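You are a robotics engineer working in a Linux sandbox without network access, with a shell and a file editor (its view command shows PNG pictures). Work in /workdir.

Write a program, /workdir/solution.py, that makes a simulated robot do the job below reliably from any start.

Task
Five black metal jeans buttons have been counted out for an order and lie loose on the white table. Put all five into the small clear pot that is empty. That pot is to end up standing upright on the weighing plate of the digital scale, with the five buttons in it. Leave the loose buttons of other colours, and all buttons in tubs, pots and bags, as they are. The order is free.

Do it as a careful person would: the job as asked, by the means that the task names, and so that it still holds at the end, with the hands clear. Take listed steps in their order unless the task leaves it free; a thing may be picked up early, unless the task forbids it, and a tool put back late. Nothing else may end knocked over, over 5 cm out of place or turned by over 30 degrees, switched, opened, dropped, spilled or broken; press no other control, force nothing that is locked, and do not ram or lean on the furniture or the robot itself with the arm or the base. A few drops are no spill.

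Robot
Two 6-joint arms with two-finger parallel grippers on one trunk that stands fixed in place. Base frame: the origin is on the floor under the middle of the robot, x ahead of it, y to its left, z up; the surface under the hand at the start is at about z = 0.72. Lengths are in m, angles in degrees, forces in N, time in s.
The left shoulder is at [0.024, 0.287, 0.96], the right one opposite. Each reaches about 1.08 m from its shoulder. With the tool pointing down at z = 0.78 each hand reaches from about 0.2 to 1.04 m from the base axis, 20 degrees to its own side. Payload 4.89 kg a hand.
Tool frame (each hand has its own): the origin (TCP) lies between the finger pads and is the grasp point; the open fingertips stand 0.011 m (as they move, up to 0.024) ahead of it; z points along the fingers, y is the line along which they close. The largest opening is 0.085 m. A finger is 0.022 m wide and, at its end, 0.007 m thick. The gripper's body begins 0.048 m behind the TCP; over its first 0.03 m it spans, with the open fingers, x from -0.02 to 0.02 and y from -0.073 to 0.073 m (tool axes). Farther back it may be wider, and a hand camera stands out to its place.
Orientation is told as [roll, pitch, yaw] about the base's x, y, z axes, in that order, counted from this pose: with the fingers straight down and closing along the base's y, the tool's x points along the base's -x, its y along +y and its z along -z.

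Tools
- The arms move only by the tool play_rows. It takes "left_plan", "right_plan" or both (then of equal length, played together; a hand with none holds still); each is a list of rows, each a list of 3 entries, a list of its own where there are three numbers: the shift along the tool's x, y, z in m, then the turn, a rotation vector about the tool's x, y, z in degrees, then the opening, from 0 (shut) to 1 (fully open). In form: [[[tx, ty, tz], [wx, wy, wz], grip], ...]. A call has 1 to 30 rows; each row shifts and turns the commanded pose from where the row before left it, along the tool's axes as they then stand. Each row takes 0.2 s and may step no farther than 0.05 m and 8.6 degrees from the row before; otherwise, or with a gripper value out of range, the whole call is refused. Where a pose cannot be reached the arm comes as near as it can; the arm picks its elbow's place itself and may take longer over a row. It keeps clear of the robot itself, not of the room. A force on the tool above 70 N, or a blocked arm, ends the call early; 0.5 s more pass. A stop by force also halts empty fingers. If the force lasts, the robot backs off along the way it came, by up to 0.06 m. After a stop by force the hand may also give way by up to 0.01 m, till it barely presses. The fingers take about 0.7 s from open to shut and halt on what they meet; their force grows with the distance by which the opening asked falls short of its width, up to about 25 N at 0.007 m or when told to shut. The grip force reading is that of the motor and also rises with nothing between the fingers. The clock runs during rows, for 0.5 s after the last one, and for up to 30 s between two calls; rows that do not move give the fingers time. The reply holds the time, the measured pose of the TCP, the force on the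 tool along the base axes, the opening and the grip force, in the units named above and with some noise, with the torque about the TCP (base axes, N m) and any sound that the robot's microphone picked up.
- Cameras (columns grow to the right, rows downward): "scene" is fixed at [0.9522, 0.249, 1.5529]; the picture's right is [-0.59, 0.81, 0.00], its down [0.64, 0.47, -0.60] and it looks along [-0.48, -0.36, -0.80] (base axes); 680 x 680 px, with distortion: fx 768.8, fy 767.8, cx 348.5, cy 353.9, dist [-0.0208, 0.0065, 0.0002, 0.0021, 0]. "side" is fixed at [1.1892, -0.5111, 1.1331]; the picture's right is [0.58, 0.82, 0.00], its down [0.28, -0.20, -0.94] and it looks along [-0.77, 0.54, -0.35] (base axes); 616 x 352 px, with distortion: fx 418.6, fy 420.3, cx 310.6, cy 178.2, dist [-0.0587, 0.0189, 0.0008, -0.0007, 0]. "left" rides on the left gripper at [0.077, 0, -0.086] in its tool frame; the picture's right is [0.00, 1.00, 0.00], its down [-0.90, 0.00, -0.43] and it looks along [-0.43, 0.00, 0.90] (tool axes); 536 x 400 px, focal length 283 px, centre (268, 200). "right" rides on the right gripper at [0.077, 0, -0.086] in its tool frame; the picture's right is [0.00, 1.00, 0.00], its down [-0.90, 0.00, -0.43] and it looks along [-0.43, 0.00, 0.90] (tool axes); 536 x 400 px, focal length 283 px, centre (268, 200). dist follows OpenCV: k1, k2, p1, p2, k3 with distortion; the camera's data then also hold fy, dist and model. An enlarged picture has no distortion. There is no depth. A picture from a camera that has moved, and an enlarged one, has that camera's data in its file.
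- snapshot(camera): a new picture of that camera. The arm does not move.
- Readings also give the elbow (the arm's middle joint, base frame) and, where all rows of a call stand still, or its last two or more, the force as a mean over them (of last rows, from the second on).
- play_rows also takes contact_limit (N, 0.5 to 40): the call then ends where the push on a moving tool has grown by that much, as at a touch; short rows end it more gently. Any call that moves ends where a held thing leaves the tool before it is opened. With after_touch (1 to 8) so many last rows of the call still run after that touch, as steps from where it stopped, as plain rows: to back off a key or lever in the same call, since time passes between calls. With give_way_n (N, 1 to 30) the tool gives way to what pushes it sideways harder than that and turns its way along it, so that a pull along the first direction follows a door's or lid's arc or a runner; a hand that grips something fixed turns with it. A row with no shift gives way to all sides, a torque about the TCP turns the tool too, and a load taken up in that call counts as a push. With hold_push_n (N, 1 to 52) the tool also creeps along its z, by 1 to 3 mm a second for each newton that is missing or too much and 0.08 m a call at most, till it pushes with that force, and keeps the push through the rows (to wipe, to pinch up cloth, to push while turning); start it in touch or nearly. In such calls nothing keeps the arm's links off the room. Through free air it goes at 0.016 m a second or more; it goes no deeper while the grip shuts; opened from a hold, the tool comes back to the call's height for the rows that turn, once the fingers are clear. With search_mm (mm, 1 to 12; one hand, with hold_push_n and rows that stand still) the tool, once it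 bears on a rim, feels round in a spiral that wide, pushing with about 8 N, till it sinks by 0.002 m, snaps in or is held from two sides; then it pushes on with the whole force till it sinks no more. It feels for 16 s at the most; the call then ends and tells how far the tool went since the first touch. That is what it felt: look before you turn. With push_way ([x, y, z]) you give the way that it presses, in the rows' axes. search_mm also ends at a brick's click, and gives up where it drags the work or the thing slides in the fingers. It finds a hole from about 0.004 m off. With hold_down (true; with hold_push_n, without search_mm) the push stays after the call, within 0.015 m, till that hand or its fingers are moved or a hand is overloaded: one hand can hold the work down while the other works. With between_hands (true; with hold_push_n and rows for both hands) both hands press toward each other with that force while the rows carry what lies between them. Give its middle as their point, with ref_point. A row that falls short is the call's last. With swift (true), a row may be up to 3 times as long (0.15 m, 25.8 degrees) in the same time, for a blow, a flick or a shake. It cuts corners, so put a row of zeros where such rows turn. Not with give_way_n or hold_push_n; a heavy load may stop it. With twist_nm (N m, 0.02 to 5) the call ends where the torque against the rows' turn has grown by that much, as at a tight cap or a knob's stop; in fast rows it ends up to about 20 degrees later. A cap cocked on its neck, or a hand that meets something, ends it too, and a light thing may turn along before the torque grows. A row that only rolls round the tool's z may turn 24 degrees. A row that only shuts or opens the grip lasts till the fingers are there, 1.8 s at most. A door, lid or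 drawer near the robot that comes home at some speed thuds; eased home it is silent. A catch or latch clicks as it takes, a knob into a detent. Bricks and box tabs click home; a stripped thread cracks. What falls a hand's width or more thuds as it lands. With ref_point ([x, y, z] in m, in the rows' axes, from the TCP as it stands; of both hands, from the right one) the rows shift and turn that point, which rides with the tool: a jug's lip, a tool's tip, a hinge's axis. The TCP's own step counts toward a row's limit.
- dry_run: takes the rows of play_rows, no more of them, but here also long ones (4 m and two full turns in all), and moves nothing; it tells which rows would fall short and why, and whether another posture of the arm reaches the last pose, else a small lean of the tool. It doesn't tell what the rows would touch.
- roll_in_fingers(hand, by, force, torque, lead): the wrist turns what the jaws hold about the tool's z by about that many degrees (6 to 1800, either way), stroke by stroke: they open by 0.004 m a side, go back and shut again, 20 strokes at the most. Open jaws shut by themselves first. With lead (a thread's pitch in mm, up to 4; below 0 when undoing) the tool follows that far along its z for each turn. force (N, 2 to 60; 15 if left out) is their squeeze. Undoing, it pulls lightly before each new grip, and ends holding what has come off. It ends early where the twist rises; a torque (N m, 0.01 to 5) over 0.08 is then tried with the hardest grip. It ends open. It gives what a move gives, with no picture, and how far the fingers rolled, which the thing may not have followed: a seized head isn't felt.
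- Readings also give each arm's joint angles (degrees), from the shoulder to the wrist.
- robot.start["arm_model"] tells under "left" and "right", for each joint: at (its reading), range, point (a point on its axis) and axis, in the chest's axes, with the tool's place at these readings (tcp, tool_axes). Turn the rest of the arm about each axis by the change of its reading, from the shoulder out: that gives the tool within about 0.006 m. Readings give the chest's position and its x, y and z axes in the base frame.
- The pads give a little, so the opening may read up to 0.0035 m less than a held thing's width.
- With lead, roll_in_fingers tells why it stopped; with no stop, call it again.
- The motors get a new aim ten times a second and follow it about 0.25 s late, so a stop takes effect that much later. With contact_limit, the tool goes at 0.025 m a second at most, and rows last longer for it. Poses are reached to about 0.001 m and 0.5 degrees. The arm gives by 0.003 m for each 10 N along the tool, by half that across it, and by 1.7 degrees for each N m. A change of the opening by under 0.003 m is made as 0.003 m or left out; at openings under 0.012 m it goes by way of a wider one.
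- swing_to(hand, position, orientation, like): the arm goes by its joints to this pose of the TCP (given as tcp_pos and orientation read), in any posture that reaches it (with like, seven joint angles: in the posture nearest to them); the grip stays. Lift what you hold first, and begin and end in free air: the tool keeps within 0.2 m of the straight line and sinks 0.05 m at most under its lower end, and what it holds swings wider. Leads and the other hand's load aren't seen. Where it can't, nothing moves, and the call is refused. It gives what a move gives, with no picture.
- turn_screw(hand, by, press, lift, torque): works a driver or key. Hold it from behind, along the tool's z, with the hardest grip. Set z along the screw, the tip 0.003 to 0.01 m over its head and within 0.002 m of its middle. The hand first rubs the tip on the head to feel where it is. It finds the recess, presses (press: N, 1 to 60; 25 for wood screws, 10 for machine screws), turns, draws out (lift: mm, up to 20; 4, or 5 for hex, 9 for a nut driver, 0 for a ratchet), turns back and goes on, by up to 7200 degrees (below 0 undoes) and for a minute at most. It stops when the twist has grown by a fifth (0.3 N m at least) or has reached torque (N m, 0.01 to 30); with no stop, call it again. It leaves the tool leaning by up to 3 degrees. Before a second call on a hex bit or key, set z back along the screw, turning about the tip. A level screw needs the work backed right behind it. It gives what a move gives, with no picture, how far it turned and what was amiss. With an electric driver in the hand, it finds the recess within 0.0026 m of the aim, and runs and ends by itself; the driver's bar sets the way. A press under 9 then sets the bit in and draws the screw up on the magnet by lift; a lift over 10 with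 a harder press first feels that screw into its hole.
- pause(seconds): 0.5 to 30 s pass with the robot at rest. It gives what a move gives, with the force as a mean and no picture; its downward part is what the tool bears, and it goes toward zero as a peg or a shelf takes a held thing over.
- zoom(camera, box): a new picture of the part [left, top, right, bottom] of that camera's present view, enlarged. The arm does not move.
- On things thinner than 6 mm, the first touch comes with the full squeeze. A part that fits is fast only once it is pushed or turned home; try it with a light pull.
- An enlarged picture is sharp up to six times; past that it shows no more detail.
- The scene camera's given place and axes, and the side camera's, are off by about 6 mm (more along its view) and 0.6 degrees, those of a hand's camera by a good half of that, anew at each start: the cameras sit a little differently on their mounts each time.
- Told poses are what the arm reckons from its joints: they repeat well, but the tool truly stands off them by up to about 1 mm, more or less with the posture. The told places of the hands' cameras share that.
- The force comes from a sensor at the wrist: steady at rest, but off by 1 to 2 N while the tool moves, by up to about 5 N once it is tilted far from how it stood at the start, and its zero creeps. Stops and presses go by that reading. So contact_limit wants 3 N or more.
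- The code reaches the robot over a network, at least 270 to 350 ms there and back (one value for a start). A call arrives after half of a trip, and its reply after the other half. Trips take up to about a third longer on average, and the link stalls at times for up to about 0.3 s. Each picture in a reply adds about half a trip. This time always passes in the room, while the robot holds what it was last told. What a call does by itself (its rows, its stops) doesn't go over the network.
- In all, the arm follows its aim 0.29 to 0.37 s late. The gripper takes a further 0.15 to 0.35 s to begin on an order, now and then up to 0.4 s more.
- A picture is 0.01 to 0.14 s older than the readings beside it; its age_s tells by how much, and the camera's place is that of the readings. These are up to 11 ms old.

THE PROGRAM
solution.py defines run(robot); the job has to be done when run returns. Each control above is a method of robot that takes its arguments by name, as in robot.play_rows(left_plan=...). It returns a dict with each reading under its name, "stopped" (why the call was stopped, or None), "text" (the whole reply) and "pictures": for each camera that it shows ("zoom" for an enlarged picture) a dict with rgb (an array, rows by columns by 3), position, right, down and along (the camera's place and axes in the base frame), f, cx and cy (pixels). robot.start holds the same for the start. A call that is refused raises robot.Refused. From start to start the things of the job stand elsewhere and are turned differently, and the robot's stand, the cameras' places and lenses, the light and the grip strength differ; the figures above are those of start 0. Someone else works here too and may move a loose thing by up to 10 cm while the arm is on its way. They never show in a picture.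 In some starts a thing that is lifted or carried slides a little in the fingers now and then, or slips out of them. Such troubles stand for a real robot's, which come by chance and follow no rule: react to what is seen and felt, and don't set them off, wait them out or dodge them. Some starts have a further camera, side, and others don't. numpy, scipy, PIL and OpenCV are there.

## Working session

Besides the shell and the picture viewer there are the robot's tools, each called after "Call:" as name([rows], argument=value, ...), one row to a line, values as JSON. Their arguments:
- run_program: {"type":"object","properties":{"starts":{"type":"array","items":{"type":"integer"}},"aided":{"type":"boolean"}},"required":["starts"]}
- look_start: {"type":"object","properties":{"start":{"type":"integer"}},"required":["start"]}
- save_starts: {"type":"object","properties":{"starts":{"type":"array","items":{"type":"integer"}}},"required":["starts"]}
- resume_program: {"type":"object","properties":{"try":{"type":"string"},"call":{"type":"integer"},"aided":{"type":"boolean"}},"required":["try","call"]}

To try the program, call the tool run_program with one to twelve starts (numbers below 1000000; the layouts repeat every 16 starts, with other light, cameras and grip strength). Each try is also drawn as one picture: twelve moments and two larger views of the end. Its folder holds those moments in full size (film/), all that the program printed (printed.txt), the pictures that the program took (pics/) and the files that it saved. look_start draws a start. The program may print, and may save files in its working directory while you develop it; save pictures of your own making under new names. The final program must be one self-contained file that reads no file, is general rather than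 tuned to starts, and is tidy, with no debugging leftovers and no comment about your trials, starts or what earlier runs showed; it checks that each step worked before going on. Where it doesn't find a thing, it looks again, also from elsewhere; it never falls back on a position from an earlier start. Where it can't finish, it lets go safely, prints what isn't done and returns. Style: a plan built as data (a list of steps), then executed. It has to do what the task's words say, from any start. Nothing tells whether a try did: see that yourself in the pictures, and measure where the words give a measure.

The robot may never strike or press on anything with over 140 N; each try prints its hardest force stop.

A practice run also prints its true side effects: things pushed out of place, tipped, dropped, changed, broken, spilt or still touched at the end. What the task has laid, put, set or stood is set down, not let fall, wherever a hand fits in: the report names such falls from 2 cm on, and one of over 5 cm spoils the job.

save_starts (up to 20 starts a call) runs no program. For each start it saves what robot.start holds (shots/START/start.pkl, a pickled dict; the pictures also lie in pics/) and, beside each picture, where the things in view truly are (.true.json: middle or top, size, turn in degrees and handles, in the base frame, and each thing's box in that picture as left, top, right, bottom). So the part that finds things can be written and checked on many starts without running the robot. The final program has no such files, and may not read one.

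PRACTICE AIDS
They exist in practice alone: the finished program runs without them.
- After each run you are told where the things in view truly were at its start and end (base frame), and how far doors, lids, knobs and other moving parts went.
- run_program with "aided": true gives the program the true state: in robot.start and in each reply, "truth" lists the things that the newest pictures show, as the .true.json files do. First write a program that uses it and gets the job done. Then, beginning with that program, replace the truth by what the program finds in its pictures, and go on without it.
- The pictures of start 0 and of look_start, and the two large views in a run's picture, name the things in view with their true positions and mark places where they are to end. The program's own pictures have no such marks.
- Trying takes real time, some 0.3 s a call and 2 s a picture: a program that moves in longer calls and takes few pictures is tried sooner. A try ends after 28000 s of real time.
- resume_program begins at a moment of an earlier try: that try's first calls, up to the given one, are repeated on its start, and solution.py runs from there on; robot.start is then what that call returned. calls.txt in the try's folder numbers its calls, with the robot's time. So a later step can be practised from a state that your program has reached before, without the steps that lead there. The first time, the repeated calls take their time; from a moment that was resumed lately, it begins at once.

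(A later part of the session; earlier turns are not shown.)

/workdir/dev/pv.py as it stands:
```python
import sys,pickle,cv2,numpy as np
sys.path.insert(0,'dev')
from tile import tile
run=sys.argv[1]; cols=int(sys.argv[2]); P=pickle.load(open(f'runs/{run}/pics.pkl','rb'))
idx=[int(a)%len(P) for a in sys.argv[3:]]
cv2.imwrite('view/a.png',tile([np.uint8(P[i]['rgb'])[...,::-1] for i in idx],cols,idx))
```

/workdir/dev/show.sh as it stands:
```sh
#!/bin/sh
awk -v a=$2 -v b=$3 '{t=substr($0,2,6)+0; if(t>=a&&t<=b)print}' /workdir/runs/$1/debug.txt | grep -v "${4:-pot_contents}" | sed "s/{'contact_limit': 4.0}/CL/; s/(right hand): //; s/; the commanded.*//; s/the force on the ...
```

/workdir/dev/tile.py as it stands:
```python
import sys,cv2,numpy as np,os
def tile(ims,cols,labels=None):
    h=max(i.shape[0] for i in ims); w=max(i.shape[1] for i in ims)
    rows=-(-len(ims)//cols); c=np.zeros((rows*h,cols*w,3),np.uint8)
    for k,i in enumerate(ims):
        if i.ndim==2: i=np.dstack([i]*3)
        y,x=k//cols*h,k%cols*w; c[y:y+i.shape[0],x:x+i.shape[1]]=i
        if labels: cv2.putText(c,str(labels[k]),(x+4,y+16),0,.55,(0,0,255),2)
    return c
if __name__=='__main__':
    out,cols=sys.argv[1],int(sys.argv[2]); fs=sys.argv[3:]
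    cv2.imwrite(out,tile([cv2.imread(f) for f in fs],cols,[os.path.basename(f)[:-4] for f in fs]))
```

Call:
run_program(starts=[75,58,64,74,60,70,45,46], aided=true)

```text
start 75: the program ran to its end; ended at 374 s after 198 calls; force stops 0; side effects: none; picture: runs/020_start75/film.png
truly, at the start (base frame, m): 17 mm jeans button middle [0.483, 0.004, 0.724], turned 21.0 degrees; weighing pot middle [0.519, -0.17, 0.742], turned -76.0 degrees; 17 mm jeans button middle [0.469, 0.039, 0.724], turned 142.0 degrees; 17 mm jeans button middle [0.661, -0.053, 0.724], turned 17.0 degrees; 17 mm jeans button middle [0.52, -0.066, 0.724], turned -136.0 degrees; 17 mm jeans button middle [0.576, -0.012, 0.724], turned -145.0 degrees; digital scale pan top [0.847, -0.049, 0.738], turned 86.0 degrees; marker cap middle [0.665, 0.21, 0.73], turned 80.0 degrees; marker pen middle [0.714, 0.203, 0.729], turned 80.0 degrees; packing slip middle [0.67, 0.295, 0.72], its own corners [[0.707, 0.243, 0.72], [0.707, 0.347, 0.72], [0.633, 0.347, 0.72], [0.633, 0.243, 0.72]], 100% lying open; big tub lid middle [0.538, 0.19, 0.725], turned 90.0 degrees; small parcel middle [0.69, 0.07, 0.737], turned 94.0 degrees; sorting pot middle [0.805, 0.125, 0.742], turned 84.0 degrees; ink pad middle [0.8, 0.295, 0.728], turned 90.0 degrees; 20 mm bronze jeans button middle [0.787, 0.136, 0.727], turned -98.0 degrees; folded cloth middle [0.587, -0.388, 0.722], its own corners [[0.712, -0.506, 0.721], [0.712, -0.263, 0.721], [0.646, -0.262, 0.722], [0.636, -0.514, 0.721]], 61% lying open
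truly, at the end (base frame, m): 17 mm jeans button middle [0.875, -0.041, 0.745], turned 56.0 degrees; weighing pot middle [0.848, -0.048, 0.76], turned -94.0 degrees; 17 mm jeans button middle [0.872, -0.061, 0.745], turned 32.0 degrees; 17 mm jeans button middle [0.825, -0.036, 0.745], turned -2.0 degrees; 17 mm jeans button middle [0.826, -0.059, 0.745], turned -155.0 degrees; 17 mm jeans button middle [0.85, -0.035, 0.746], turned 141.0 degrees; digital scale pan top [0.847, -0.049, 0.738], turned 86.0 degrees; folded cloth middle [0.587, -0.388, 0.722], its own corners [[0.712, -0.506, 0.721], [0.712, -0.263, 0.721], [0.646, -0.262, 0.722], [0.636, -0.514, 0.721]], 61% lying open; packing slip middle [0.67, 0.295, 0.72], its own corners [[0.707, 0.243, 0.72], [0.707, 0.347, 0.72], [0.633, 0.347, 0.72], [0.633, 0.243, 0.72]], 100% lying open; big tub lid middle [0.538, 0.19, 0.725], turned 90.0 degrees; 17 mm bronze jeans button middle [0.736, -0.462, 0.739], turned -36.0 degrees; 17 mm jeans button middle [0.729, -0.491, 0.737], turned 156.0 degrees; 17 mm jeans button middle [0.73, -0.42, 0.73], turned 29.0 degrees; 20 mm copper jeans button middle [0.742, -0.437, 0.733], turned -21.0 degrees; 17 mm jeans button middle [0.741, -0.487, 0.742], turned 170.0 degrees; 14 mm shank button middle [0.736, -0.406, 0.727], turned -129.0 degrees
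truly, parts that move: digital scale tare button slides from 0 (shut) to 2 (open) mm: -0 at the start, -0 to -0 on the way, -0 at the end
[72] INJECT button P(0.5179 -0.1218 0.0532 21.4 0.0 0.0)
[104] INJECT button P(0.4910 -0.1225 0.0530 -1.0 -0.0 -0.0)
[163] INJECT button P(0.5224 -0.1184 0.0530 20.8 0.0 0.0)
[325] INJECT pot P(0.7308 -0.0781 0.0669 92.2 0.3 -7.9)
[374] The job is done.

start 58: the program ran to its end; ended at 641 s after 340 calls; force stops 0; side effects: none; picture: runs/020_start58/film.png
truly, at the start (base frame, m): 17 mm jeans button middle [0.679, -0.023, 0.724], turned -3.0 degrees; weighing pot middle [0.576, -0.134, 0.742], turned 69.0 degrees; 17 mm jeans button middle [0.632, -0.031, 0.724], turned 176.0 degrees; 17 mm jeans button middle [0.484, -0.053, 0.724], turned -70.0 degrees; 17 mm jeans button middle [0.515, 0.106, 0.724], turned -114.0 degrees; 17 mm jeans button middle [0.523, 0.009, 0.724], turned 139.0 degrees; digital scale pan top [0.847, 0.001, 0.738], turned 86.0 degrees; marker cap middle [0.665, 0.26, 0.73], turned 80.0 degrees; big tub lid middle [0.538, 0.24, 0.725], turned 90.0 degrees; marker pen middle [0.714, 0.253, 0.729], turned 80.0 degrees; packing slip middle [0.67, 0.345, 0.72], its own corners [[0.707, 0.293, 0.72], [0.707, 0.397, 0.72], [0.633, 0.397, 0.72], [0.633, 0.293, 0.72]], 100% lying open; small parcel middle [0.69, 0.12, 0.737], turned 94.0 degrees; 20 mm bronze jeans button middle [0.787, 0.186, 0.727], turned -98.0 degrees; sorting pot middle [0.805, 0.175, 0.742], turned 84.0 degrees; 20 mm bronze jeans button middle [0.787, 0.164, 0.727], turned -150.0 degrees; ink pad middle [0.8, 0.345, 0.728], turned 90.0 degrees
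truly, at the end (base frame, m): 17 mm jeans button middle [0.82, 0.013, 0.745], turned -126.0 degrees; weighing pot middle [0.849, 0.002, 0.76], turned -4.0 degrees; 17 mm jeans button middle [0.83, -0.016, 0.746], turned 67.0 degrees; 17 mm jeans button middle [0.819, -0.02, 0.746], turned -89.0 degrees; 17 mm jeans button middle [0.815, -0.005, 0.746], turned 85.0 degrees; 17 mm jeans button middle [0.837, 0.013, 0.745], turned 90.0 degrees; digital scale pan top [0.847, 0.001, 0.738], turned 86.0 degrees; folded cloth middle [0.587, -0.338, 0.722], its own corners [[0.712, -0.456, 0.721], [0.712, -0.213, 0.721], [0.646, -0.212, 0.722], [0.636, -0.464, 0.721]], 61% lying open; big tub lid middle [0.538, 0.24, 0.725], turned 90.0 degrees; packing slip middle [0.67, 0.345, 0.72], its own corners [[0.707, 0.293, 0.72], [0.707, 0.397, 0.72], [0.633, 0.397, 0.72], [0.633, 0.293, 0.72]], 100% lying open; 14 mm shank button middle [0.727, -0.451, 0.743], turned -45.0 degrees; 17 mm jeans button middle [0.729, -0.441, 0.737], turned 156.0 degrees; marker cap middle [0.665, 0.26, 0.73], turned 80.0 degrees; 17 mm bronze jeans button middle [0.736, -0.412, 0.739], turned -36.0 degrees; 14 mm shank button middle [0.735, -0.425, 0.738], turned -57.0 degrees; 17 mm jeans button middle [0.731, -0.463, 0.737], turned -53.0 degrees
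truly, parts that move: digital scale tare button slides from 0 (shut) to 2 (open) mm: -0 at the start, -0 to -0 on the way, -0 at the end
[41] INJECT button P(0.5682 -0.1152 0.0533 -20.7 0.0 -0.0)
[79] INJECT button P(0.5281 -0.1080 0.0529 -12.4 -0.0 -0.0)
[172] INJECT button P(0.5578 -0.0733 0.0532 76.5 -0.0 0.1)
[247] pick up button 5: the button is not where it was seen
[262] pick up button 5: the button is not where it was seen
[278] pick up button 5: the button is not where it was seen
[337] INJECT pot P(0.6886 -0.0574 0.0669 75.2 -2.0 -7.6)
[442] find button 5: no loose black button is in sight
[487] find button 5: no loose black button is in sight
[534] find button 5: no loose black button is in sight
[585] find button 5: no loose black button is in sight
[636] find button 5: no loose black button is in sight
[640] Not done: find button 5; make room at button 5; pick up button 5; put button 5 into the pot

start 64: the program ran to its end; ended at 315 s after 170 calls; force stops 0; side effects: none; picture: runs/020_start64/film.png
truly, at the start (base frame, m): 17 mm jeans button middle [0.452, -0.036, 0.724], turned 148.0 degrees; weighing pot middle [0.574, -0.128, 0.742], turned -176.0 degrees; 17 mm jeans button middle [0.58, 0.008, 0.724], turned -17.0 degrees; 17 mm jeans button middle [0.424, -0.167, 0.724], turned -175.0 degrees; 17 mm jeans button middle [0.578, -0.028, 0.724], turned 96.0 degrees; 17 mm jeans button middle [0.545, 0.102, 0.724], turned -90.0 degrees; digital scale pan top [0.797, 0.002, 0.738], turned 86.0 degrees; marker pen middle [0.664, 0.253, 0.729], turned 80.0 degrees; marker cap middle [0.615, 0.26, 0.73], turned 80.0 degrees; ink pad middle [0.75, 0.345, 0.728], turned 90.0 degrees; sorting pot middle [0.755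, 0.175, 0.742], turned 84.0 degrees; packing slip middle [0.62, 0.345, 0.72], its own corners [[0.657, 0.293, 0.72], [0.657, 0.397, 0.72], [0.583, 0.397, 0.72], [0.583, 0.293, 0.72]], 100% lying open; 20 mm bronze jeans button middle [0.737, 0.186, 0.727], turned -98.0 degrees; 20 mm bronze jeans button middle [0.755, 0.175, 0.727], turned 104.0 degrees; 20 mm bronze jeans button middle [0.773, 0.186, 0.727], turned 12.0 degrees; 20 mm bronze jeans button middle [0.737, 0.164, 0.727], turned -150.0 degrees
truly, at the end (base frame, m): 17 mm jeans button middle [0.781, 0.015, 0.745], turned 177.0 degrees; weighing pot middle [0.798, 0.003, 0.76], turned 176.0 degrees; 17 mm jeans button middle [0.78, -0.006, 0.745], turned -5.0 degrees; 17 mm jeans button middle [0.825, -0.01, 0.745], turned 176.0 degrees; 17 mm jeans button middle [0.791, -0.025, 0.745], turned 99.0 degrees; 17 mm jeans button middle [0.827, 0.012, 0.745], turned 174.0 degrees; digital scale pan top [0.797, 0.002, 0.738], turned 86.0 degrees; folded cloth middle [0.538, -0.338, 0.722], its own corners [[0.662, -0.456, 0.721], [0.662, -0.213, 0.721], [0.596, -0.212, 0.722], [0.587, -0.464, 0.721]], 61% lying open; packing slip middle [0.62, 0.345, 0.72], its own corners [[0.657, 0.293, 0.72], [0.657, 0.397, 0.72], [0.583, 0.397, 0.72], [0.583, 0.293, 0.72]], 100% lying open; 14 mm shank button middle [0.677, -0.451, 0.743], turned -45.0 degrees; big tub lid middle [0.488, 0.24, 0.725], turned 90.0 degrees; 14 mm shank button middle [0.674, -0.451, 0.737], turned -104.0 degrees; 17 mm jeans button middle [0.679, -0.441, 0.737], turned 156.0 degrees; 17 mm bronze jeans button middle [0.687, -0.411, 0.739], turned -36.0 degrees; 14 mm shank button middle [0.686, -0.425, 0.738], turned -57.0 degrees; 17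 mm jeans button middle [0.691, -0.437, 0.742], turned 170.0 degrees
truly, parts that move: digital scale tare button slides from 0 (shut) to 2 (open) mm: -0 at the start, -0 to -0 on the way, -0 at the end
[46] INJECT button P(0.5660 -0.0839 0.0530 33.1 -0.0 -0.1)
[74] INJECT button P(0.5725 -0.0373 0.0531 20.7 0.0 0.1)
[125] pick up button 3: the pot has moved near the button
[152] INJECT button P(0.4977 -0.0732 0.0533 20.2 -0.1 0.0)
[270] INJECT pot P(0.7187 -0.0169 0.0670 87.0 -0.4 -8.0)
[315] The job is done.

start 74: the program ran to its end; ended at 352 s after 189 calls; force stops 0; side effects: none; picture: runs/020_start74/film.png
truly, at the start (base frame, m): 17 mm jeans button middle [0.679, -0.023, 0.724], turned -3.0 degrees; weighing pot middle [0.576, -0.134, 0.742], turned 69.0 degrees; 17 mm jeans button middle [0.632, -0.031, 0.724], turned 176.0 degrees; 17 mm jeans button middle [0.484, -0.053, 0.724], turned -70.0 degrees; 17 mm jeans button middle [0.515, 0.106, 0.724], turned -114.0 degrees; 17 mm jeans button middle [0.523, 0.009, 0.724], turned 139.0 degrees; digital scale pan top [0.847, 0.001, 0.738], turned 86.0 degrees; folded cloth middle [0.587, -0.338, 0.722], its own corners [[0.712, -0.456, 0.721], [0.712, -0.213, 0.721], [0.646, -0.212, 0.722], [0.636, -0.464, 0.721]], 61% lying open; big tub lid middle [0.538, 0.24, 0.725], turned 90.0 degrees; 14 mm shank button middle [0.736, -0.356, 0.727], turned -129.0 degrees; 17 mm jeans button middle [0.73, -0.37, 0.73], turned 29.0 degrees; 14 mm shank button middle [0.725, -0.387, 0.73], turned -76.0 degrees; 14 mm shank button middle [0.738, -0.373, 0.726], turned 162.0 degrees; 20 mm copper jeans button middle [0.742, -0.387, 0.733], turned -21.0 degrees; small parcel middle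 [0.69, 0.12, 0.737], turned 94.0 degrees; 14 mm shank button middle [0.734, -0.386, 0.728], turned 173.0 degrees
truly, at the end (base frame, m): 17 mm jeans button middle [0.83, -0.01, 0.745], turned 87.0 degrees; weighing pot middle [0.848, -0.001, 0.76], turned 84.0 degrees; 17 mm jeans button middle [0.877, 0.01, 0.745], turned 113.0 degrees; 17 mm jeans button middle [0.86, -0.002, 0.745], turned 175.0 degrees; 17 mm jeans button middle [0.871, -0.025, 0.745], turned -94.0 degrees; 17 mm jeans button middle [0.837, 0.011, 0.745], turned 112.0 degrees; digital scale pan top [0.847, 0.001, 0.738], turned 86.0 degrees; folded cloth middle [0.587, -0.338, 0.722], its own corners [[0.712, -0.456, 0.721], [0.712, -0.213, 0.721], [0.646, -0.212, 0.722], [0.636, -0.464, 0.721]], 61% lying open; big tub lid middle [0.538, 0.24, 0.725], turned 90.0 degrees; packing slip middle [0.67, 0.345, 0.72], its own corners [[0.707, 0.293, 0.72], [0.707, 0.397, 0.72], [0.633, 0.397, 0.72], [0.633, 0.293, 0.72]], 100% lying open; 14 mm shank button middle [0.727, -0.451, 0.743], turned -45.0 degrees; 14 mm shank button middle [0.724, -0.451, 0.737], turned -104.0 degrees; 17 mm jeans button middle [0.729, -0.441, 0.737], turned 156.0 degrees; 17 mm bronze jeans button middle [0.736, -0.412, 0.739], turned -36.0 degrees; marker cap middle [0.665, 0.26, 0.73], turned 80.0 degrees; 14 mm shank button middle [0.735, -0.425, 0.738], turned -57.0 degrees
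truly, parts that move: digital scale tare button slides from 0 (shut) to 2 (open) mm: -0 at the start, -0 to -0 on the way, -0 at the end
[43] INJECT button P(0.6092 -0.0871 0.0531 68.8 -0.1 -0.0)
[71] INJECT button P(0.5267 -0.1052 0.0532 -11.5 0.0 -0.0)
[104] INJECT button P(0.6048 -0.0904 0.0533 0.0 -0.0 0.0)
[305] INJECT pot P(0.6721 -0.0176 0.0670 123.1 3.5 -5.3)
[352] The job is done.

start 60: the program ran to its end; ended at 313 s after 168 calls; force stops 0; side effects: none; picture: runs/020_start60/film.png
truly, at the start (base frame, m): 17 mm jeans button middle [0.523, -0.106, 0.724], turned 164.0 degrees; weighing pot middle [0.723, -0.099, 0.742], turned -168.0 degrees; 17 mm jeans button middle [0.676, 0.1, 0.724], turned 30.0 degrees; 17 mm jeans button middle [0.617, 0.04, 0.724], turned -46.0 degrees; 17 mm jeans button middle [0.528, 0.067, 0.724], turned 99.0 degrees; 17 mm jeans button middle [0.642, -0.085, 0.724], turned -118.0 degrees; digital scale pan top [0.897, 0.002, 0.738], turned 86.0 degrees; folded cloth middle [0.638, -0.338, 0.722], its own corners [[0.762, -0.456, 0.721], [0.762, -0.213, 0.721], [0.696, -0.212, 0.722], [0.687, -0.464, 0.721]], 61% lying open; 14 mm shank button middle [0.775, -0.387, 0.73], turned -75.0 degrees; 17 mm jeans button middle [0.78, -0.369, 0.73], turned 29.0 degrees; 17 mm bronze jeans button middle [0.787, -0.411, 0.739], turned -36.0 degrees; 14 mm shank button middle [0.786, -0.356, 0.727], turned -129.0 degrees; 20 mm copper jeans button middle [0.792, -0.387, 0.733], turned -21.0 degrees; 14 mm shank button middle [0.79, -0.399, 0.735], turned 100.0 degrees; 14 mm shank button middle [0.786, -0.425, 0.738], turned -57.0 degrees; 14 mm shank button middle [0.777, -0.451, 0.743], turned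 -45.0 degrees
truly, at the end (base frame, m): 17 mm jeans button middle [0.885, -0.004, 0.745], turned -167.0 degrees; weighing pot middle [0.899, 0.002, 0.76], turned 176.0 degrees; 17 mm jeans button middle [0.869, -0.004, 0.745], turned -63.0 degrees; 17 mm jeans button middle [0.872, 0.029, 0.745], turned -92.0 degrees; 17 mm jeans button middle [0.898, 0.016, 0.745], turned 58.0 degrees; 17 mm jeans button middle [0.89, -0.02, 0.745], turned 30.0 degrees; digital scale pan top [0.897, 0.002, 0.738], turned 86.0 degrees; folded cloth middle [0.638, -0.338, 0.722], its own corners [[0.762, -0.456, 0.721], [0.762, -0.213, 0.721], [0.696, -0.212, 0.722], [0.687, -0.464, 0.721]], 61% lying open; big tub lid middle [0.588, 0.24, 0.725], turned 90.0 degrees; pot lid middle [0.355, 0.22, 0.725], turned 90.0 degrees; packing slip middle [0.72, 0.345, 0.72], its own corners [[0.757, 0.293, 0.72], [0.757, 0.397, 0.72], [0.683, 0.397, 0.72], [0.683, 0.293, 0.72]], 100% lying open; marker cap middle [0.715, 0.26, 0.73], turned 80.0 degrees; 14 mm shank button middle [0.777, -0.451, 0.743], turned -45.0 degrees; 14 mm shank button middle [0.774, -0.451, 0.737], turned -104.0 degrees; 17 mm jeans button middle [0.779, -0.441, 0.737], turned 156.0 degrees; 17 mm bronze jeans button middle [0.787, -0.411, 0.739], turned -36.0 degrees
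truly, parts that move: digital scale tare button slides from 0 (shut) to 2 (open) mm: -0 at the start, -0 to -0 on the way, -0 at the end
[40] INJECT button P(0.6968 -0.1093 0.0537 11.9 -0.0 0.0)
[76] INJECT button P(0.6935 -0.0934 0.0536 15.3 0.0 -0.0)
[113] INJECT button P(0.6675 -0.1118 0.0535 6.8 0.0 0.1)
[255] INJECT pot P(0.7425 -0.0055 0.0670 92.8 0.3 -7.8)
[313] The job is done.

start 70: the program ran to its end; ended at 362 s after 192 calls; force stops 0; side effects: none; picture: runs/020_start70/film.png
truly, at the start (base frame, m): 17 mm jeans button middle [0.471, -0.031, 0.724], turned 138.0 degrees; weighing pot middle [0.653, -0.128, 0.742], turned 144.0 degrees; 17 mm jeans button middle [0.717, 0.021, 0.724], turned 167.0 degrees; 17 mm jeans button middle [0.502, -0.154, 0.724], turned 20.0 degrees; 17 mm jeans button middle [0.506, -0.19, 0.724], turned -118.0 degrees; 17 mm jeans button middle [0.646, -0.01, 0.724], turned -7.0 degrees; digital scale pan top [0.847, 0.002, 0.738], turned 86.0 degrees; marker cap middle [0.665, 0.26, 0.73], turned 80.0 degrees; big tub lid middle [0.538, 0.24, 0.725], turned 90.0 degrees; folded cloth middle [0.588, -0.338, 0.722], its own corners [[0.712, -0.456, 0.721], [0.712, -0.213, 0.721], [0.646, -0.212, 0.722], [0.637, -0.464, 0.721]], 61% lying open; small parcel middle [0.69, 0.12, 0.737], turned 94.0 degrees; marker pen middle [0.714, 0.253, 0.729], turned 80.0 degrees; packing slip middle [0.67, 0.345, 0.72], its own corners [[0.707, 0.293, 0.72], [0.707, 0.397, 0.72], [0.633, 0.397, 0.72], [0.633, 0.293, 0.72]], 100% lying open; sorting pot middle [0.805, 0.175, 0.742], turned 84.0 degrees; 20 mm bronze jeans button middle [0.787, 0.186, 0.727], turned -98.0 degrees; 20 mm bronze jeans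 button middle [0.787, 0.164, 0.727], turned -150.0 degrees
truly, at the end (base frame, m): 17 mm jeans button middle [0.864, -0.004, 0.745], turned 118.0 degrees; weighing pot middle [0.847, 0.002, 0.76], turned 86.0 degrees; 17 mm jeans button middle [0.83, 0.014, 0.745], turned 114.0 degrees; 17 mm jeans button middle [0.857, 0.024, 0.745], turned -124.0 degrees; 17 mm jeans button middle [0.847, -0.008, 0.745], turned 176.0 degrees; 17 mm jeans button middle [0.828, -0.008, 0.745], turned -64.0 degrees; digital scale pan top [0.847, 0.002, 0.738], turned 86.0 degrees; folded cloth middle [0.588, -0.338, 0.722], its own corners [[0.712, -0.456, 0.721], [0.712, -0.213, 0.721], [0.646, -0.212, 0.722], [0.637, -0.464, 0.721]], 61% lying open; big tub lid middle [0.538, 0.24, 0.725], turned 90.0 degrees; packing slip middle [0.67, 0.345, 0.72], its own corners [[0.707, 0.293, 0.72], [0.707, 0.397, 0.72], [0.633, 0.397, 0.72], [0.633, 0.293, 0.72]], 100% lying open; 14 mm shank button middle [0.727, -0.451, 0.743], turned -45.0 degrees; 17 mm jeans button middle [0.729, -0.441, 0.737], turned 156.0 degrees; marker cap middle [0.665, 0.26, 0.73], turned 80.0 degrees; 17 mm bronze jeans button middle [0.737, -0.411, 0.739], turned -36.0 degrees; 14 mm shank button middle [0.736, -0.425, 0.738], turned -57.0 degrees; 14 mm shank button middle [0.725, -0.387, 0.73], turned -75.0 degrees
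truly, parts that move: digital scale tare button slides from 0 (shut) to 2 (open) mm: -0 at the start, -0 to -0 on the way, -0 at the end
[69] INJECT button P(0.5776 -0.1458 0.0533 66.7 0.0 0.1)
[101] INJECT button P(0.5917 -0.1518 0.0533 67.4 0.0 0.0)
[133] INJECT button P(0.6649 -0.0782 0.0530 40.6 0.0 0.0)
[307] INJECT pot P(0.6881 -0.0322 0.0671 115.8 3.1 -6.4)
[362] The job is done.

start 45: the program ran to its end; ended at 341 s after 187 calls; force stops 0; side effects: none; picture: runs/020_start45/film.png
truly, at the start (base frame, m): 17 mm jeans button middle [0.578, 0.015, 0.724], turned -150.0 degrees; weighing pot middle [0.585, -0.111, 0.742], turned 91.0 degrees; 17 mm jeans button middle [0.505, -0.109, 0.724], turned -112.0 degrees; 17 mm jeans button middle [0.509, -0.222, 0.724], turned 9.0 degrees; 17 mm jeans button middle [0.545, -0.221, 0.724], turned 135.0 degrees; 17 mm jeans button middle [0.487, 0.013, 0.724], turned 45.0 degrees; digital scale pan top [0.847, -0.048, 0.738], turned 86.0 degrees; big tub lid middle [0.538, 0.19, 0.725], turned 90.0 degrees; small parcel middle [0.69, 0.07, 0.737], turned 94.0 degrees; marker cap middle [0.665, 0.21, 0.73], turned 80.0 degrees; marker pen middle [0.714, 0.203, 0.729], turned 80.0 degrees; packing slip middle [0.67, 0.295, 0.72], its own corners [[0.707, 0.243, 0.72], [0.707, 0.347, 0.72], [0.633, 0.347, 0.72], [0.633, 0.243, 0.72]], 100% lying open; 20 mm bronze jeans button middle [0.787, 0.136, 0.727], turned -98.0 degrees; 20 mm bronze jeans button middle [0.787, 0.114, 0.727], turned -150.0 degrees; sorting pot middle [0.805, 0.125, 0.742], turned 84.0 degrees; 20 mm bronze jeans button middle [0.805, 0.125, 0.727], turned 104.0 degrees
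truly, at the end (base frame, m): 17 mm jeans button middle [0.831, -0.058, 0.745], turned -153.0 degrees; weighing pot middle [0.848, -0.047, 0.76], turned 86.0 degrees; 17 mm jeans button middle [0.853, -0.037, 0.745], turned -149.0 degrees; 17 mm jeans button middle [0.831, -0.035, 0.745], turned -62.0 degrees; 17 mm jeans button middle [0.877, -0.042, 0.746], turned -131.0 degrees; 17 mm jeans button middle [0.876, -0.061, 0.745], turned 56.0 degrees; digital scale pan top [0.847, -0.048, 0.738], turned 86.0 degrees; folded cloth middle [0.588, -0.388, 0.722], its own corners [[0.712, -0.506, 0.721], [0.712, -0.263, 0.721], [0.646, -0.262, 0.722], [0.637, -0.514, 0.721]], 61% lying open; big tub lid middle [0.538, 0.19, 0.725], turned 90.0 degrees; packing slip middle [0.67, 0.295, 0.72], its own corners [[0.707, 0.243, 0.72], [0.707, 0.347, 0.72], [0.633, 0.347, 0.72], [0.633, 0.243, 0.72]], 100% lying open; 14 mm shank button middle [0.727, -0.501, 0.743], turned -45.0 degrees; 14 mm shank button middle [0.725, -0.437, 0.73], turned -75.0 degrees; 17 mm bronze jeans button middle [0.737, -0.461, 0.739], turned -36.0 degrees; 17 mm jeans button middle [0.729, -0.491, 0.737], turned 156.0 degrees; 17 mm jeans button middle [0.73, -0.419, 0.73], turned 29.0 degrees; 14 mm shank button middle [0.736, -0.475, 0.738], turned -57.0 degrees
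truly, parts that move: digital scale tare button slides from 0 (shut) to 2 (open) mm: -0 at the start, -0 to -0 on the way, -0 at the end
[40] INJECT button P(0.5211 -0.1130 0.0533 1.2 -0.1 -0.0)
[68] INJECT button P(0.5325 -0.1159 0.0530 1.3 -0.0 0.0)
[97] INJECT button P(0.5578 -0.1568 0.0529 -0.5 -0.1 0.0)
[295] INJECT pot P(0.7451 -0.0798 0.0669 88.1 -0.2 -8.0)
[341] The job is done.

start 46: the program ran to its end; ended at 334 s after 184 calls; force stops 0; side effects: none; picture: runs/020_start46/film.png
truly, at the start (base frame, m): 17 mm jeans button middle [0.474, -0.102, 0.724], turned -121.0 degrees; weighing pot middle [0.664, -0.125, 0.742], turned 5.0 degrees; 17 mm jeans button middle [0.53, -0.13, 0.724], turned 93.0 degrees; 17 mm jeans button middle [0.55, 0.078, 0.724], turned -155.0 degrees; 17 mm jeans button middle [0.531, -0.166, 0.724], turned 165.0 degrees; 17 mm jeans button middle [0.673, 0.038, 0.724], turned 169.0 degrees; digital scale pan top [0.847, 0.001, 0.738], turned 86.0 degrees; small parcel middle [0.69, 0.12, 0.737], turned 94.0 degrees; big button tub middle [0.786, -0.381, 0.764], turned 88.0 degrees; 17 mm bronze jeans button middle [0.736, -0.412, 0.739], turned -36.0 degrees; marker cap middle [0.665, 0.26, 0.73], turned 80.0 degrees; 14 mm shank button middle [0.727, -0.451, 0.743], turned -45.0 degrees; 14 mm shank button middle [0.748, -0.42, 0.741], turned -63.0 degrees; 14 mm shank button middle [0.735, -0.425, 0.738], turned -57.0 degrees; 17 mm jeans button middle [0.741, -0.437, 0.742], turned 170.0 degrees; 14 mm shank button middle [0.749, -0.404, 0.737], turned 152.0 degrees
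truly, at the end (base frame, m): 17 mm jeans button middle [0.864, -0.01, 0.745], turned -156.0 degrees; weighing pot middle [0.846, 0.002, 0.76], turned -4.0 degrees; 17 mm jeans button middle [0.823, -0.009, 0.745], turned -4.0 degrees; 17 mm jeans button middle [0.875, 0.01, 0.745], turned -126.0 degrees; 17 mm jeans button middle [0.841, 0.001, 0.746], turned -32.0 degrees; 17 mm jeans button middle [0.826, 0.014, 0.745], turned 178.0 degrees; digital scale pan top [0.847, 0.001, 0.738], turned 86.0 degrees; folded cloth middle [0.587, -0.338, 0.722], its own corners [[0.712, -0.456, 0.721], [0.712, -0.213, 0.721], [0.646, -0.212, 0.722], [0.636, -0.464, 0.721]], 61% lying open; big tub lid middle [0.538, 0.24, 0.725], turned 90.0 degrees; packing slip middle [0.67, 0.345, 0.72], its own corners [[0.707, 0.293, 0.72], [0.707, 0.397, 0.72], [0.633, 0.397, 0.72], [0.633, 0.293, 0.72]], 100% lying open; 14 mm shank button middle [0.727, -0.451, 0.743], turned -45.0 degrees; 14 mm shank button middle [0.724, -0.451, 0.737], turned -104.0 degrees; marker cap middle [0.665, 0.26, 0.73], turned 80.0 degrees; 17 mm jeans button middle [0.729, -0.441, 0.737], turned 156.0 degrees; 17 mm bronze jeans button middle [0.736, -0.412, 0.739], turned -36.0 degrees; 14 mm shank button middle [0.735, -0.425, 0.738], turned -57.0 degrees
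truly, parts that move: digital scale tare button slides from 0 (shut) to 2 (open) mm: -0 at the start, -0 to -0 on the way, -0 at the end
[70] INJECT button P(0.6146 -0.1285 0.0532 10.9 -0.1 0.0)
[100] INJECT button P(0.6482 -0.0801 0.0531 -16.3 0.0 -0.0)
[156] INJECT button P(0.6851 -0.1346 0.0531 4.8 -0.0 -0.0)
[288] INJECT pot P(0.6551 -0.0121 0.0669 91.3 0.2 -7.9)
[334] The job is done.
```

```bash
cd /workdir && sh dev/show.sh 020_start58 225 310 "play\|pot_contents\|fit_free" | cut -c1-200; grep "pot_contents" runs/020_start58/debug.txt | awk '{t=substr($0,2,6)+0; if(t>335)print}' | grep -v None | cut -c1-150 | head -30
```

```text
[ 228.9] ## pick up button 4: done
[ 228.9] free_spot [ -21.5966]  -> [0.6322, -0.112]
[ 232.2] picture 32
[ 232.2] search_outline [[V32] POT  0.0000 1]  -> [[0.4821 P(0.6546 -0.1098 0.0000 68.7)]]
[ 232.2] is_still_there [V32 POT P(0.6567 -0.1099 0.0000 68.4)]  -> True
[ 232.2] confirm_pot []  -> None
[ 236.3] lower [ P(0.6322 -0.1120 0.0105 -21.6) 0.0080]  -> True
[ 241.6] picture 33
[ 241.6] search_outline [[V33] POT  0.0000 3]  -> [[0.5156 P(0.6557 -0.1109 0.0000 68.6)] [-0.0591 P(0.6521 -0.2336 0.0000 0.2)] [-0.0922 P(0.7840 -0.0401 0.0000 85.1)]]
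[ 241.6] inspect_pot [ [0.6567, -0.1099] -21.5966 4]  -> P(0.6557 -0.1109 0.0000 68.6)
[ 241.6] ## put button 4 into the pot: done
[ 245.2] picture 34
[ 245.2] buttons_in [ V34 ]  -> [[0.532, -0.1131]]
[ 245.2] best_grip [ V34 [0.532, -0.1131]]  -> [-21.3854 0.0050]
[ 247.2] picture 35
[ 247.2] search_outline [[V35] POT  0.0000 1]  -> [[0.0000 P(0.6560 -0.1119 0.0000 67.6)]]
[ 247.2] buttons_in [ V35 ]  -> []
[ 247.2] hover_over_button [ [0.5329, -0.1146]]  RAISED Setback('the button is not where it was seen')
[ 247.2] ## pick up button 5: the button is not where it was seen
[ 250.9] picture 36
[ 250.9] search_outline [[V36] POT  0.0000 3]  -> [[0.5164 P(0.6555 -0.1107 0.0000 68.4)] [0.0295 P(0.6496 -0.2353 0.0000 -0.6)] [-0.0022 P(0.7784 -0.0398 0.0000 80.7)]]
[ 250.9] inspect_pot [ [0.6557, -0.1109] -21.4423 4]  -> P(0.6555 -0.1107 0.0000 68.4)
[ 254.9] picture 37
[ 254.9] buttons_in [ V37 ]  -> []
[ 257.6] picture 38
[ 257.6] buttons_in [ V38 ]  -> [[0.5317, -0.1138]]
[ 257.6] ## find button 5: done
[ 260.2] picture 39
[ 260.2] buttons_in [ V39 ]  -> [[0.5325, -0.1133]]
[ 260.2] best_grip [ V39 [0.5325, -0.1133]]  -> [13.4190 0]
[ 262.2] picture 40
[ 262.2] search_outline [[V40] POT  0.0000 1]  -> [[0.0198 P(0.5226 -0.2372 0.0000 85.1)]]
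[ 262.2] buttons_in [ V40 ]  -> []
[ 262.2] hover_over_button [ [0.5317, -0.1138]]  RAISED Setback('the button is not where it was seen')
[ 262.2] ## pick up button 5: the button is not where it was seen
[ 266.1] picture 41
[ 266.1] search_outline [[V41] POT  0.0000 3]  -> [[0.5146 P(0.6556 -0.1110 0.0000 68.3)] [0.1219 P(0.6807 -0.0234 0.0000 70.1)] [-0.0177 P(0.7766 -0.0388 0.0000 81.6)]]
[ 266.1] inspect_pot [ [0.6555, -0.1107] -21.5684 4]  -> P(0.6556 -0.1110 0.0000 68.3)
[ 270.3] picture 42
[ 270.3] buttons_in [ V42 ]  -> []
[ 272.9] picture 43
[ 272.9] buttons_in [ V43 ]  -> [[0.5317, -0.1137]]
[ 272.9] ## find button 5: done
[ 276.1] picture 44
[ 276.1] buttons_in [ V44 ]  -> [[0.5314, -0.1125]]
[ 276.1] best_grip [ V44 [0.5314, -0.1125]]  -> [-51.6749 -0.0050]
[ 278.4] picture 45
[ 278.4] search_outline [[V45] POT  0.0000 1]  -> [[0.0000 P(0.6577 -0.1096 0.0000 68.8)]]
[ 278.4] buttons_in [ V45 ]  -> []
[ 278.4] hover_over_button [ [0.5317, -0.1137]]  RAISED Setback('the button is not where it was seen')
[ 278.4] ## pick up button 5: the button is not where it was seen
[ 282.1] picture 46
[ 282.1] search_outline [[V46] POT  0.0000 3]  -> [[0.5332 P(0.6557 -0.1108 0.0000 68.2)] [0.0356 P(0.6510 -0.2349 0.0000 -2.0)] [-0.0509 P(0.7831 -0.0402 0.0000 85.9)]]
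[ 282.1] inspect_pot [ [0.6556, -0.111] -21.7248 4]  -> P(0.6557 -0.1108 0.0000 68.2)
[ 285.3] picture 47
[ 285.3] buttons_in [ V47 ]  -> []
[ 287.9] picture 48
[ 287.9] buttons_in [ V48 ]  -> [[0.5317, -0.114]]
[ 287.9] ## find button 5: done
[ 290.9] picture 49
[ 290.9] buttons_in [ V49 ]  -> [[0.5324, -0.1127]]
[ 290.9] best_grip [ V49 [0.5324, -0.1127]]  -> [-81.7016 0]
[ 294.1] picture 50
[ 294.1] search_outline [[V50] POT  0.0000 1]  -> [[0.4186 P(0.6545 -0.1087 0.0000 68.7)]]
[ 294.1] buttons_in [ V50 ]  -> [[0.5314, -0.114]]
[ 294.1] hover_over_button [ [0.5317, -0.114]]  -> P(0.5319 -0.1134 0.0000 -81.7)
[ 298.8] lower [ P(0.5319 -0.1134 0.0000 -81.7) 0.0060]  -> True
[ 303.2] ## pick up button 5: done
[ 303.2] free_spot [ -21.7694]  -> [0.6721, -0.1292]
[ 307.4] picture 51
[ 307.4] search_outline [[V51] POT  0.0000 1]  -> [[0.5231 P(0.6558 -0.1108 0.0000 68.1)]]
[ 307.4] is_still_there [V51 POT P(0.6557 -0.1108 0.0000 68.2)]  -> True
[ 307.4] confirm_pot []  -> None
[ 344.0] pot_contents [[V55] P(0.7136 -0.0766 0.0000 77.3 0.0 0.0)]  -> C(4,850)
[ 344.0] pot_contents [[V55] P(0.7058 -0.0722 0.0180 73.0 0.0 0.0)]  -> C(4,787)
[ 347.9] pot_contents [[V56] P(0.7176 -0.0728 0.0137 74.0 2.7 -8.0)]  -> C(4,844)
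[ 351.1] pot_contents [[V56 V57] P(0.7204 -0.0731 0.0132 73.9 2.5 -12.9)]  -> C(4,850)
[ 354.3] pot_contents [[V56 V57 V58] P(0.7177 -0.0721 0.0129 73.7 3.9 -9.1)]  -> C(4,865)
[ 384.9] pot_contents [[V62] P(0.8493 0.0027 0.0180 86.2 0.0 0.0)]  -> C(4,966)
[ 387.8] pot_contents [[V62 V63] P(0.8495 0.0027 0.0180 86.4 0.0 0.0)]  -> C(4,972)
[ 392.2] pot_contents [[V62 V63 V64] P(0.8493 0.0027 0.0180 86.2 0.0 0.0)]  -> C(4,970)
[ 401.2] pot_contents [[V66] P(0.8483 0.0018 0.0180 86.1 0.0 0.0)]  -> C(4,956)
```

```bash
cd /workdir && python3 dev/pv.py 020_start58 3 34 35 40 45 50 62; cat dev/t6.py
```

```text
import pickle,sys,glob,re,ast
sys.path.insert(0,'dev')
from core import *
import core
def load(d):
    L=open(d+'/debug.txt').read().splitlines(); P=pickle.load(open(d+'/pics.pkl','rb'))
    m=np.array(ast.literal_eval([l for l in L if 'camera_mount' in l][-1].split('->')[1].strip()))
    return L,[View(p,m) for p in P]
def P_(s): return Pose(*map(float,s.split()))
if __name__=='__main__':
  for d in sorted(glob.glob(sys.argv[1])):
    L,V=load(d); print(d)
    out=[];far=[]
    for l in L:
        m=re.search(r'pot_contents \[V(\d+) P\(([^)]*)\)\]  -> C\((\d+),(\d+),(\w+)',l)
        if m:
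            p=P_(m[2]); c=pot_contents(V[int(m[1])],p)
            if (c.count,str(c.foreign))!=(int(m[3]),m[5]): far.append(f"V{m[1]}({p.x:.2f},{p.y:.2f}):{m[3]}{m[5][0]}>{c.count}{str(c.foreign)[0]}")
            elif c.count and not c.foreign: out.append(len(c.cells)//c.count)
    print('  cells',out); print('  changed',*far)
    sc=[]
    for l in L:
        m=re.search(r'search_outline \[\[V(\d+)\] (POT|SCALE) .*?-> \[\[([-\d.]+) P\(([^)]*)\)',l)
        if m and float(m[3])>.2: sc.append(f"{m[2][0]}{float(m[3]):.2f}>{outline_score([V[int(m[1])]],getattr(core,m[2]),P_(m[4])):.2f}")
    print('  ',*sc)
```

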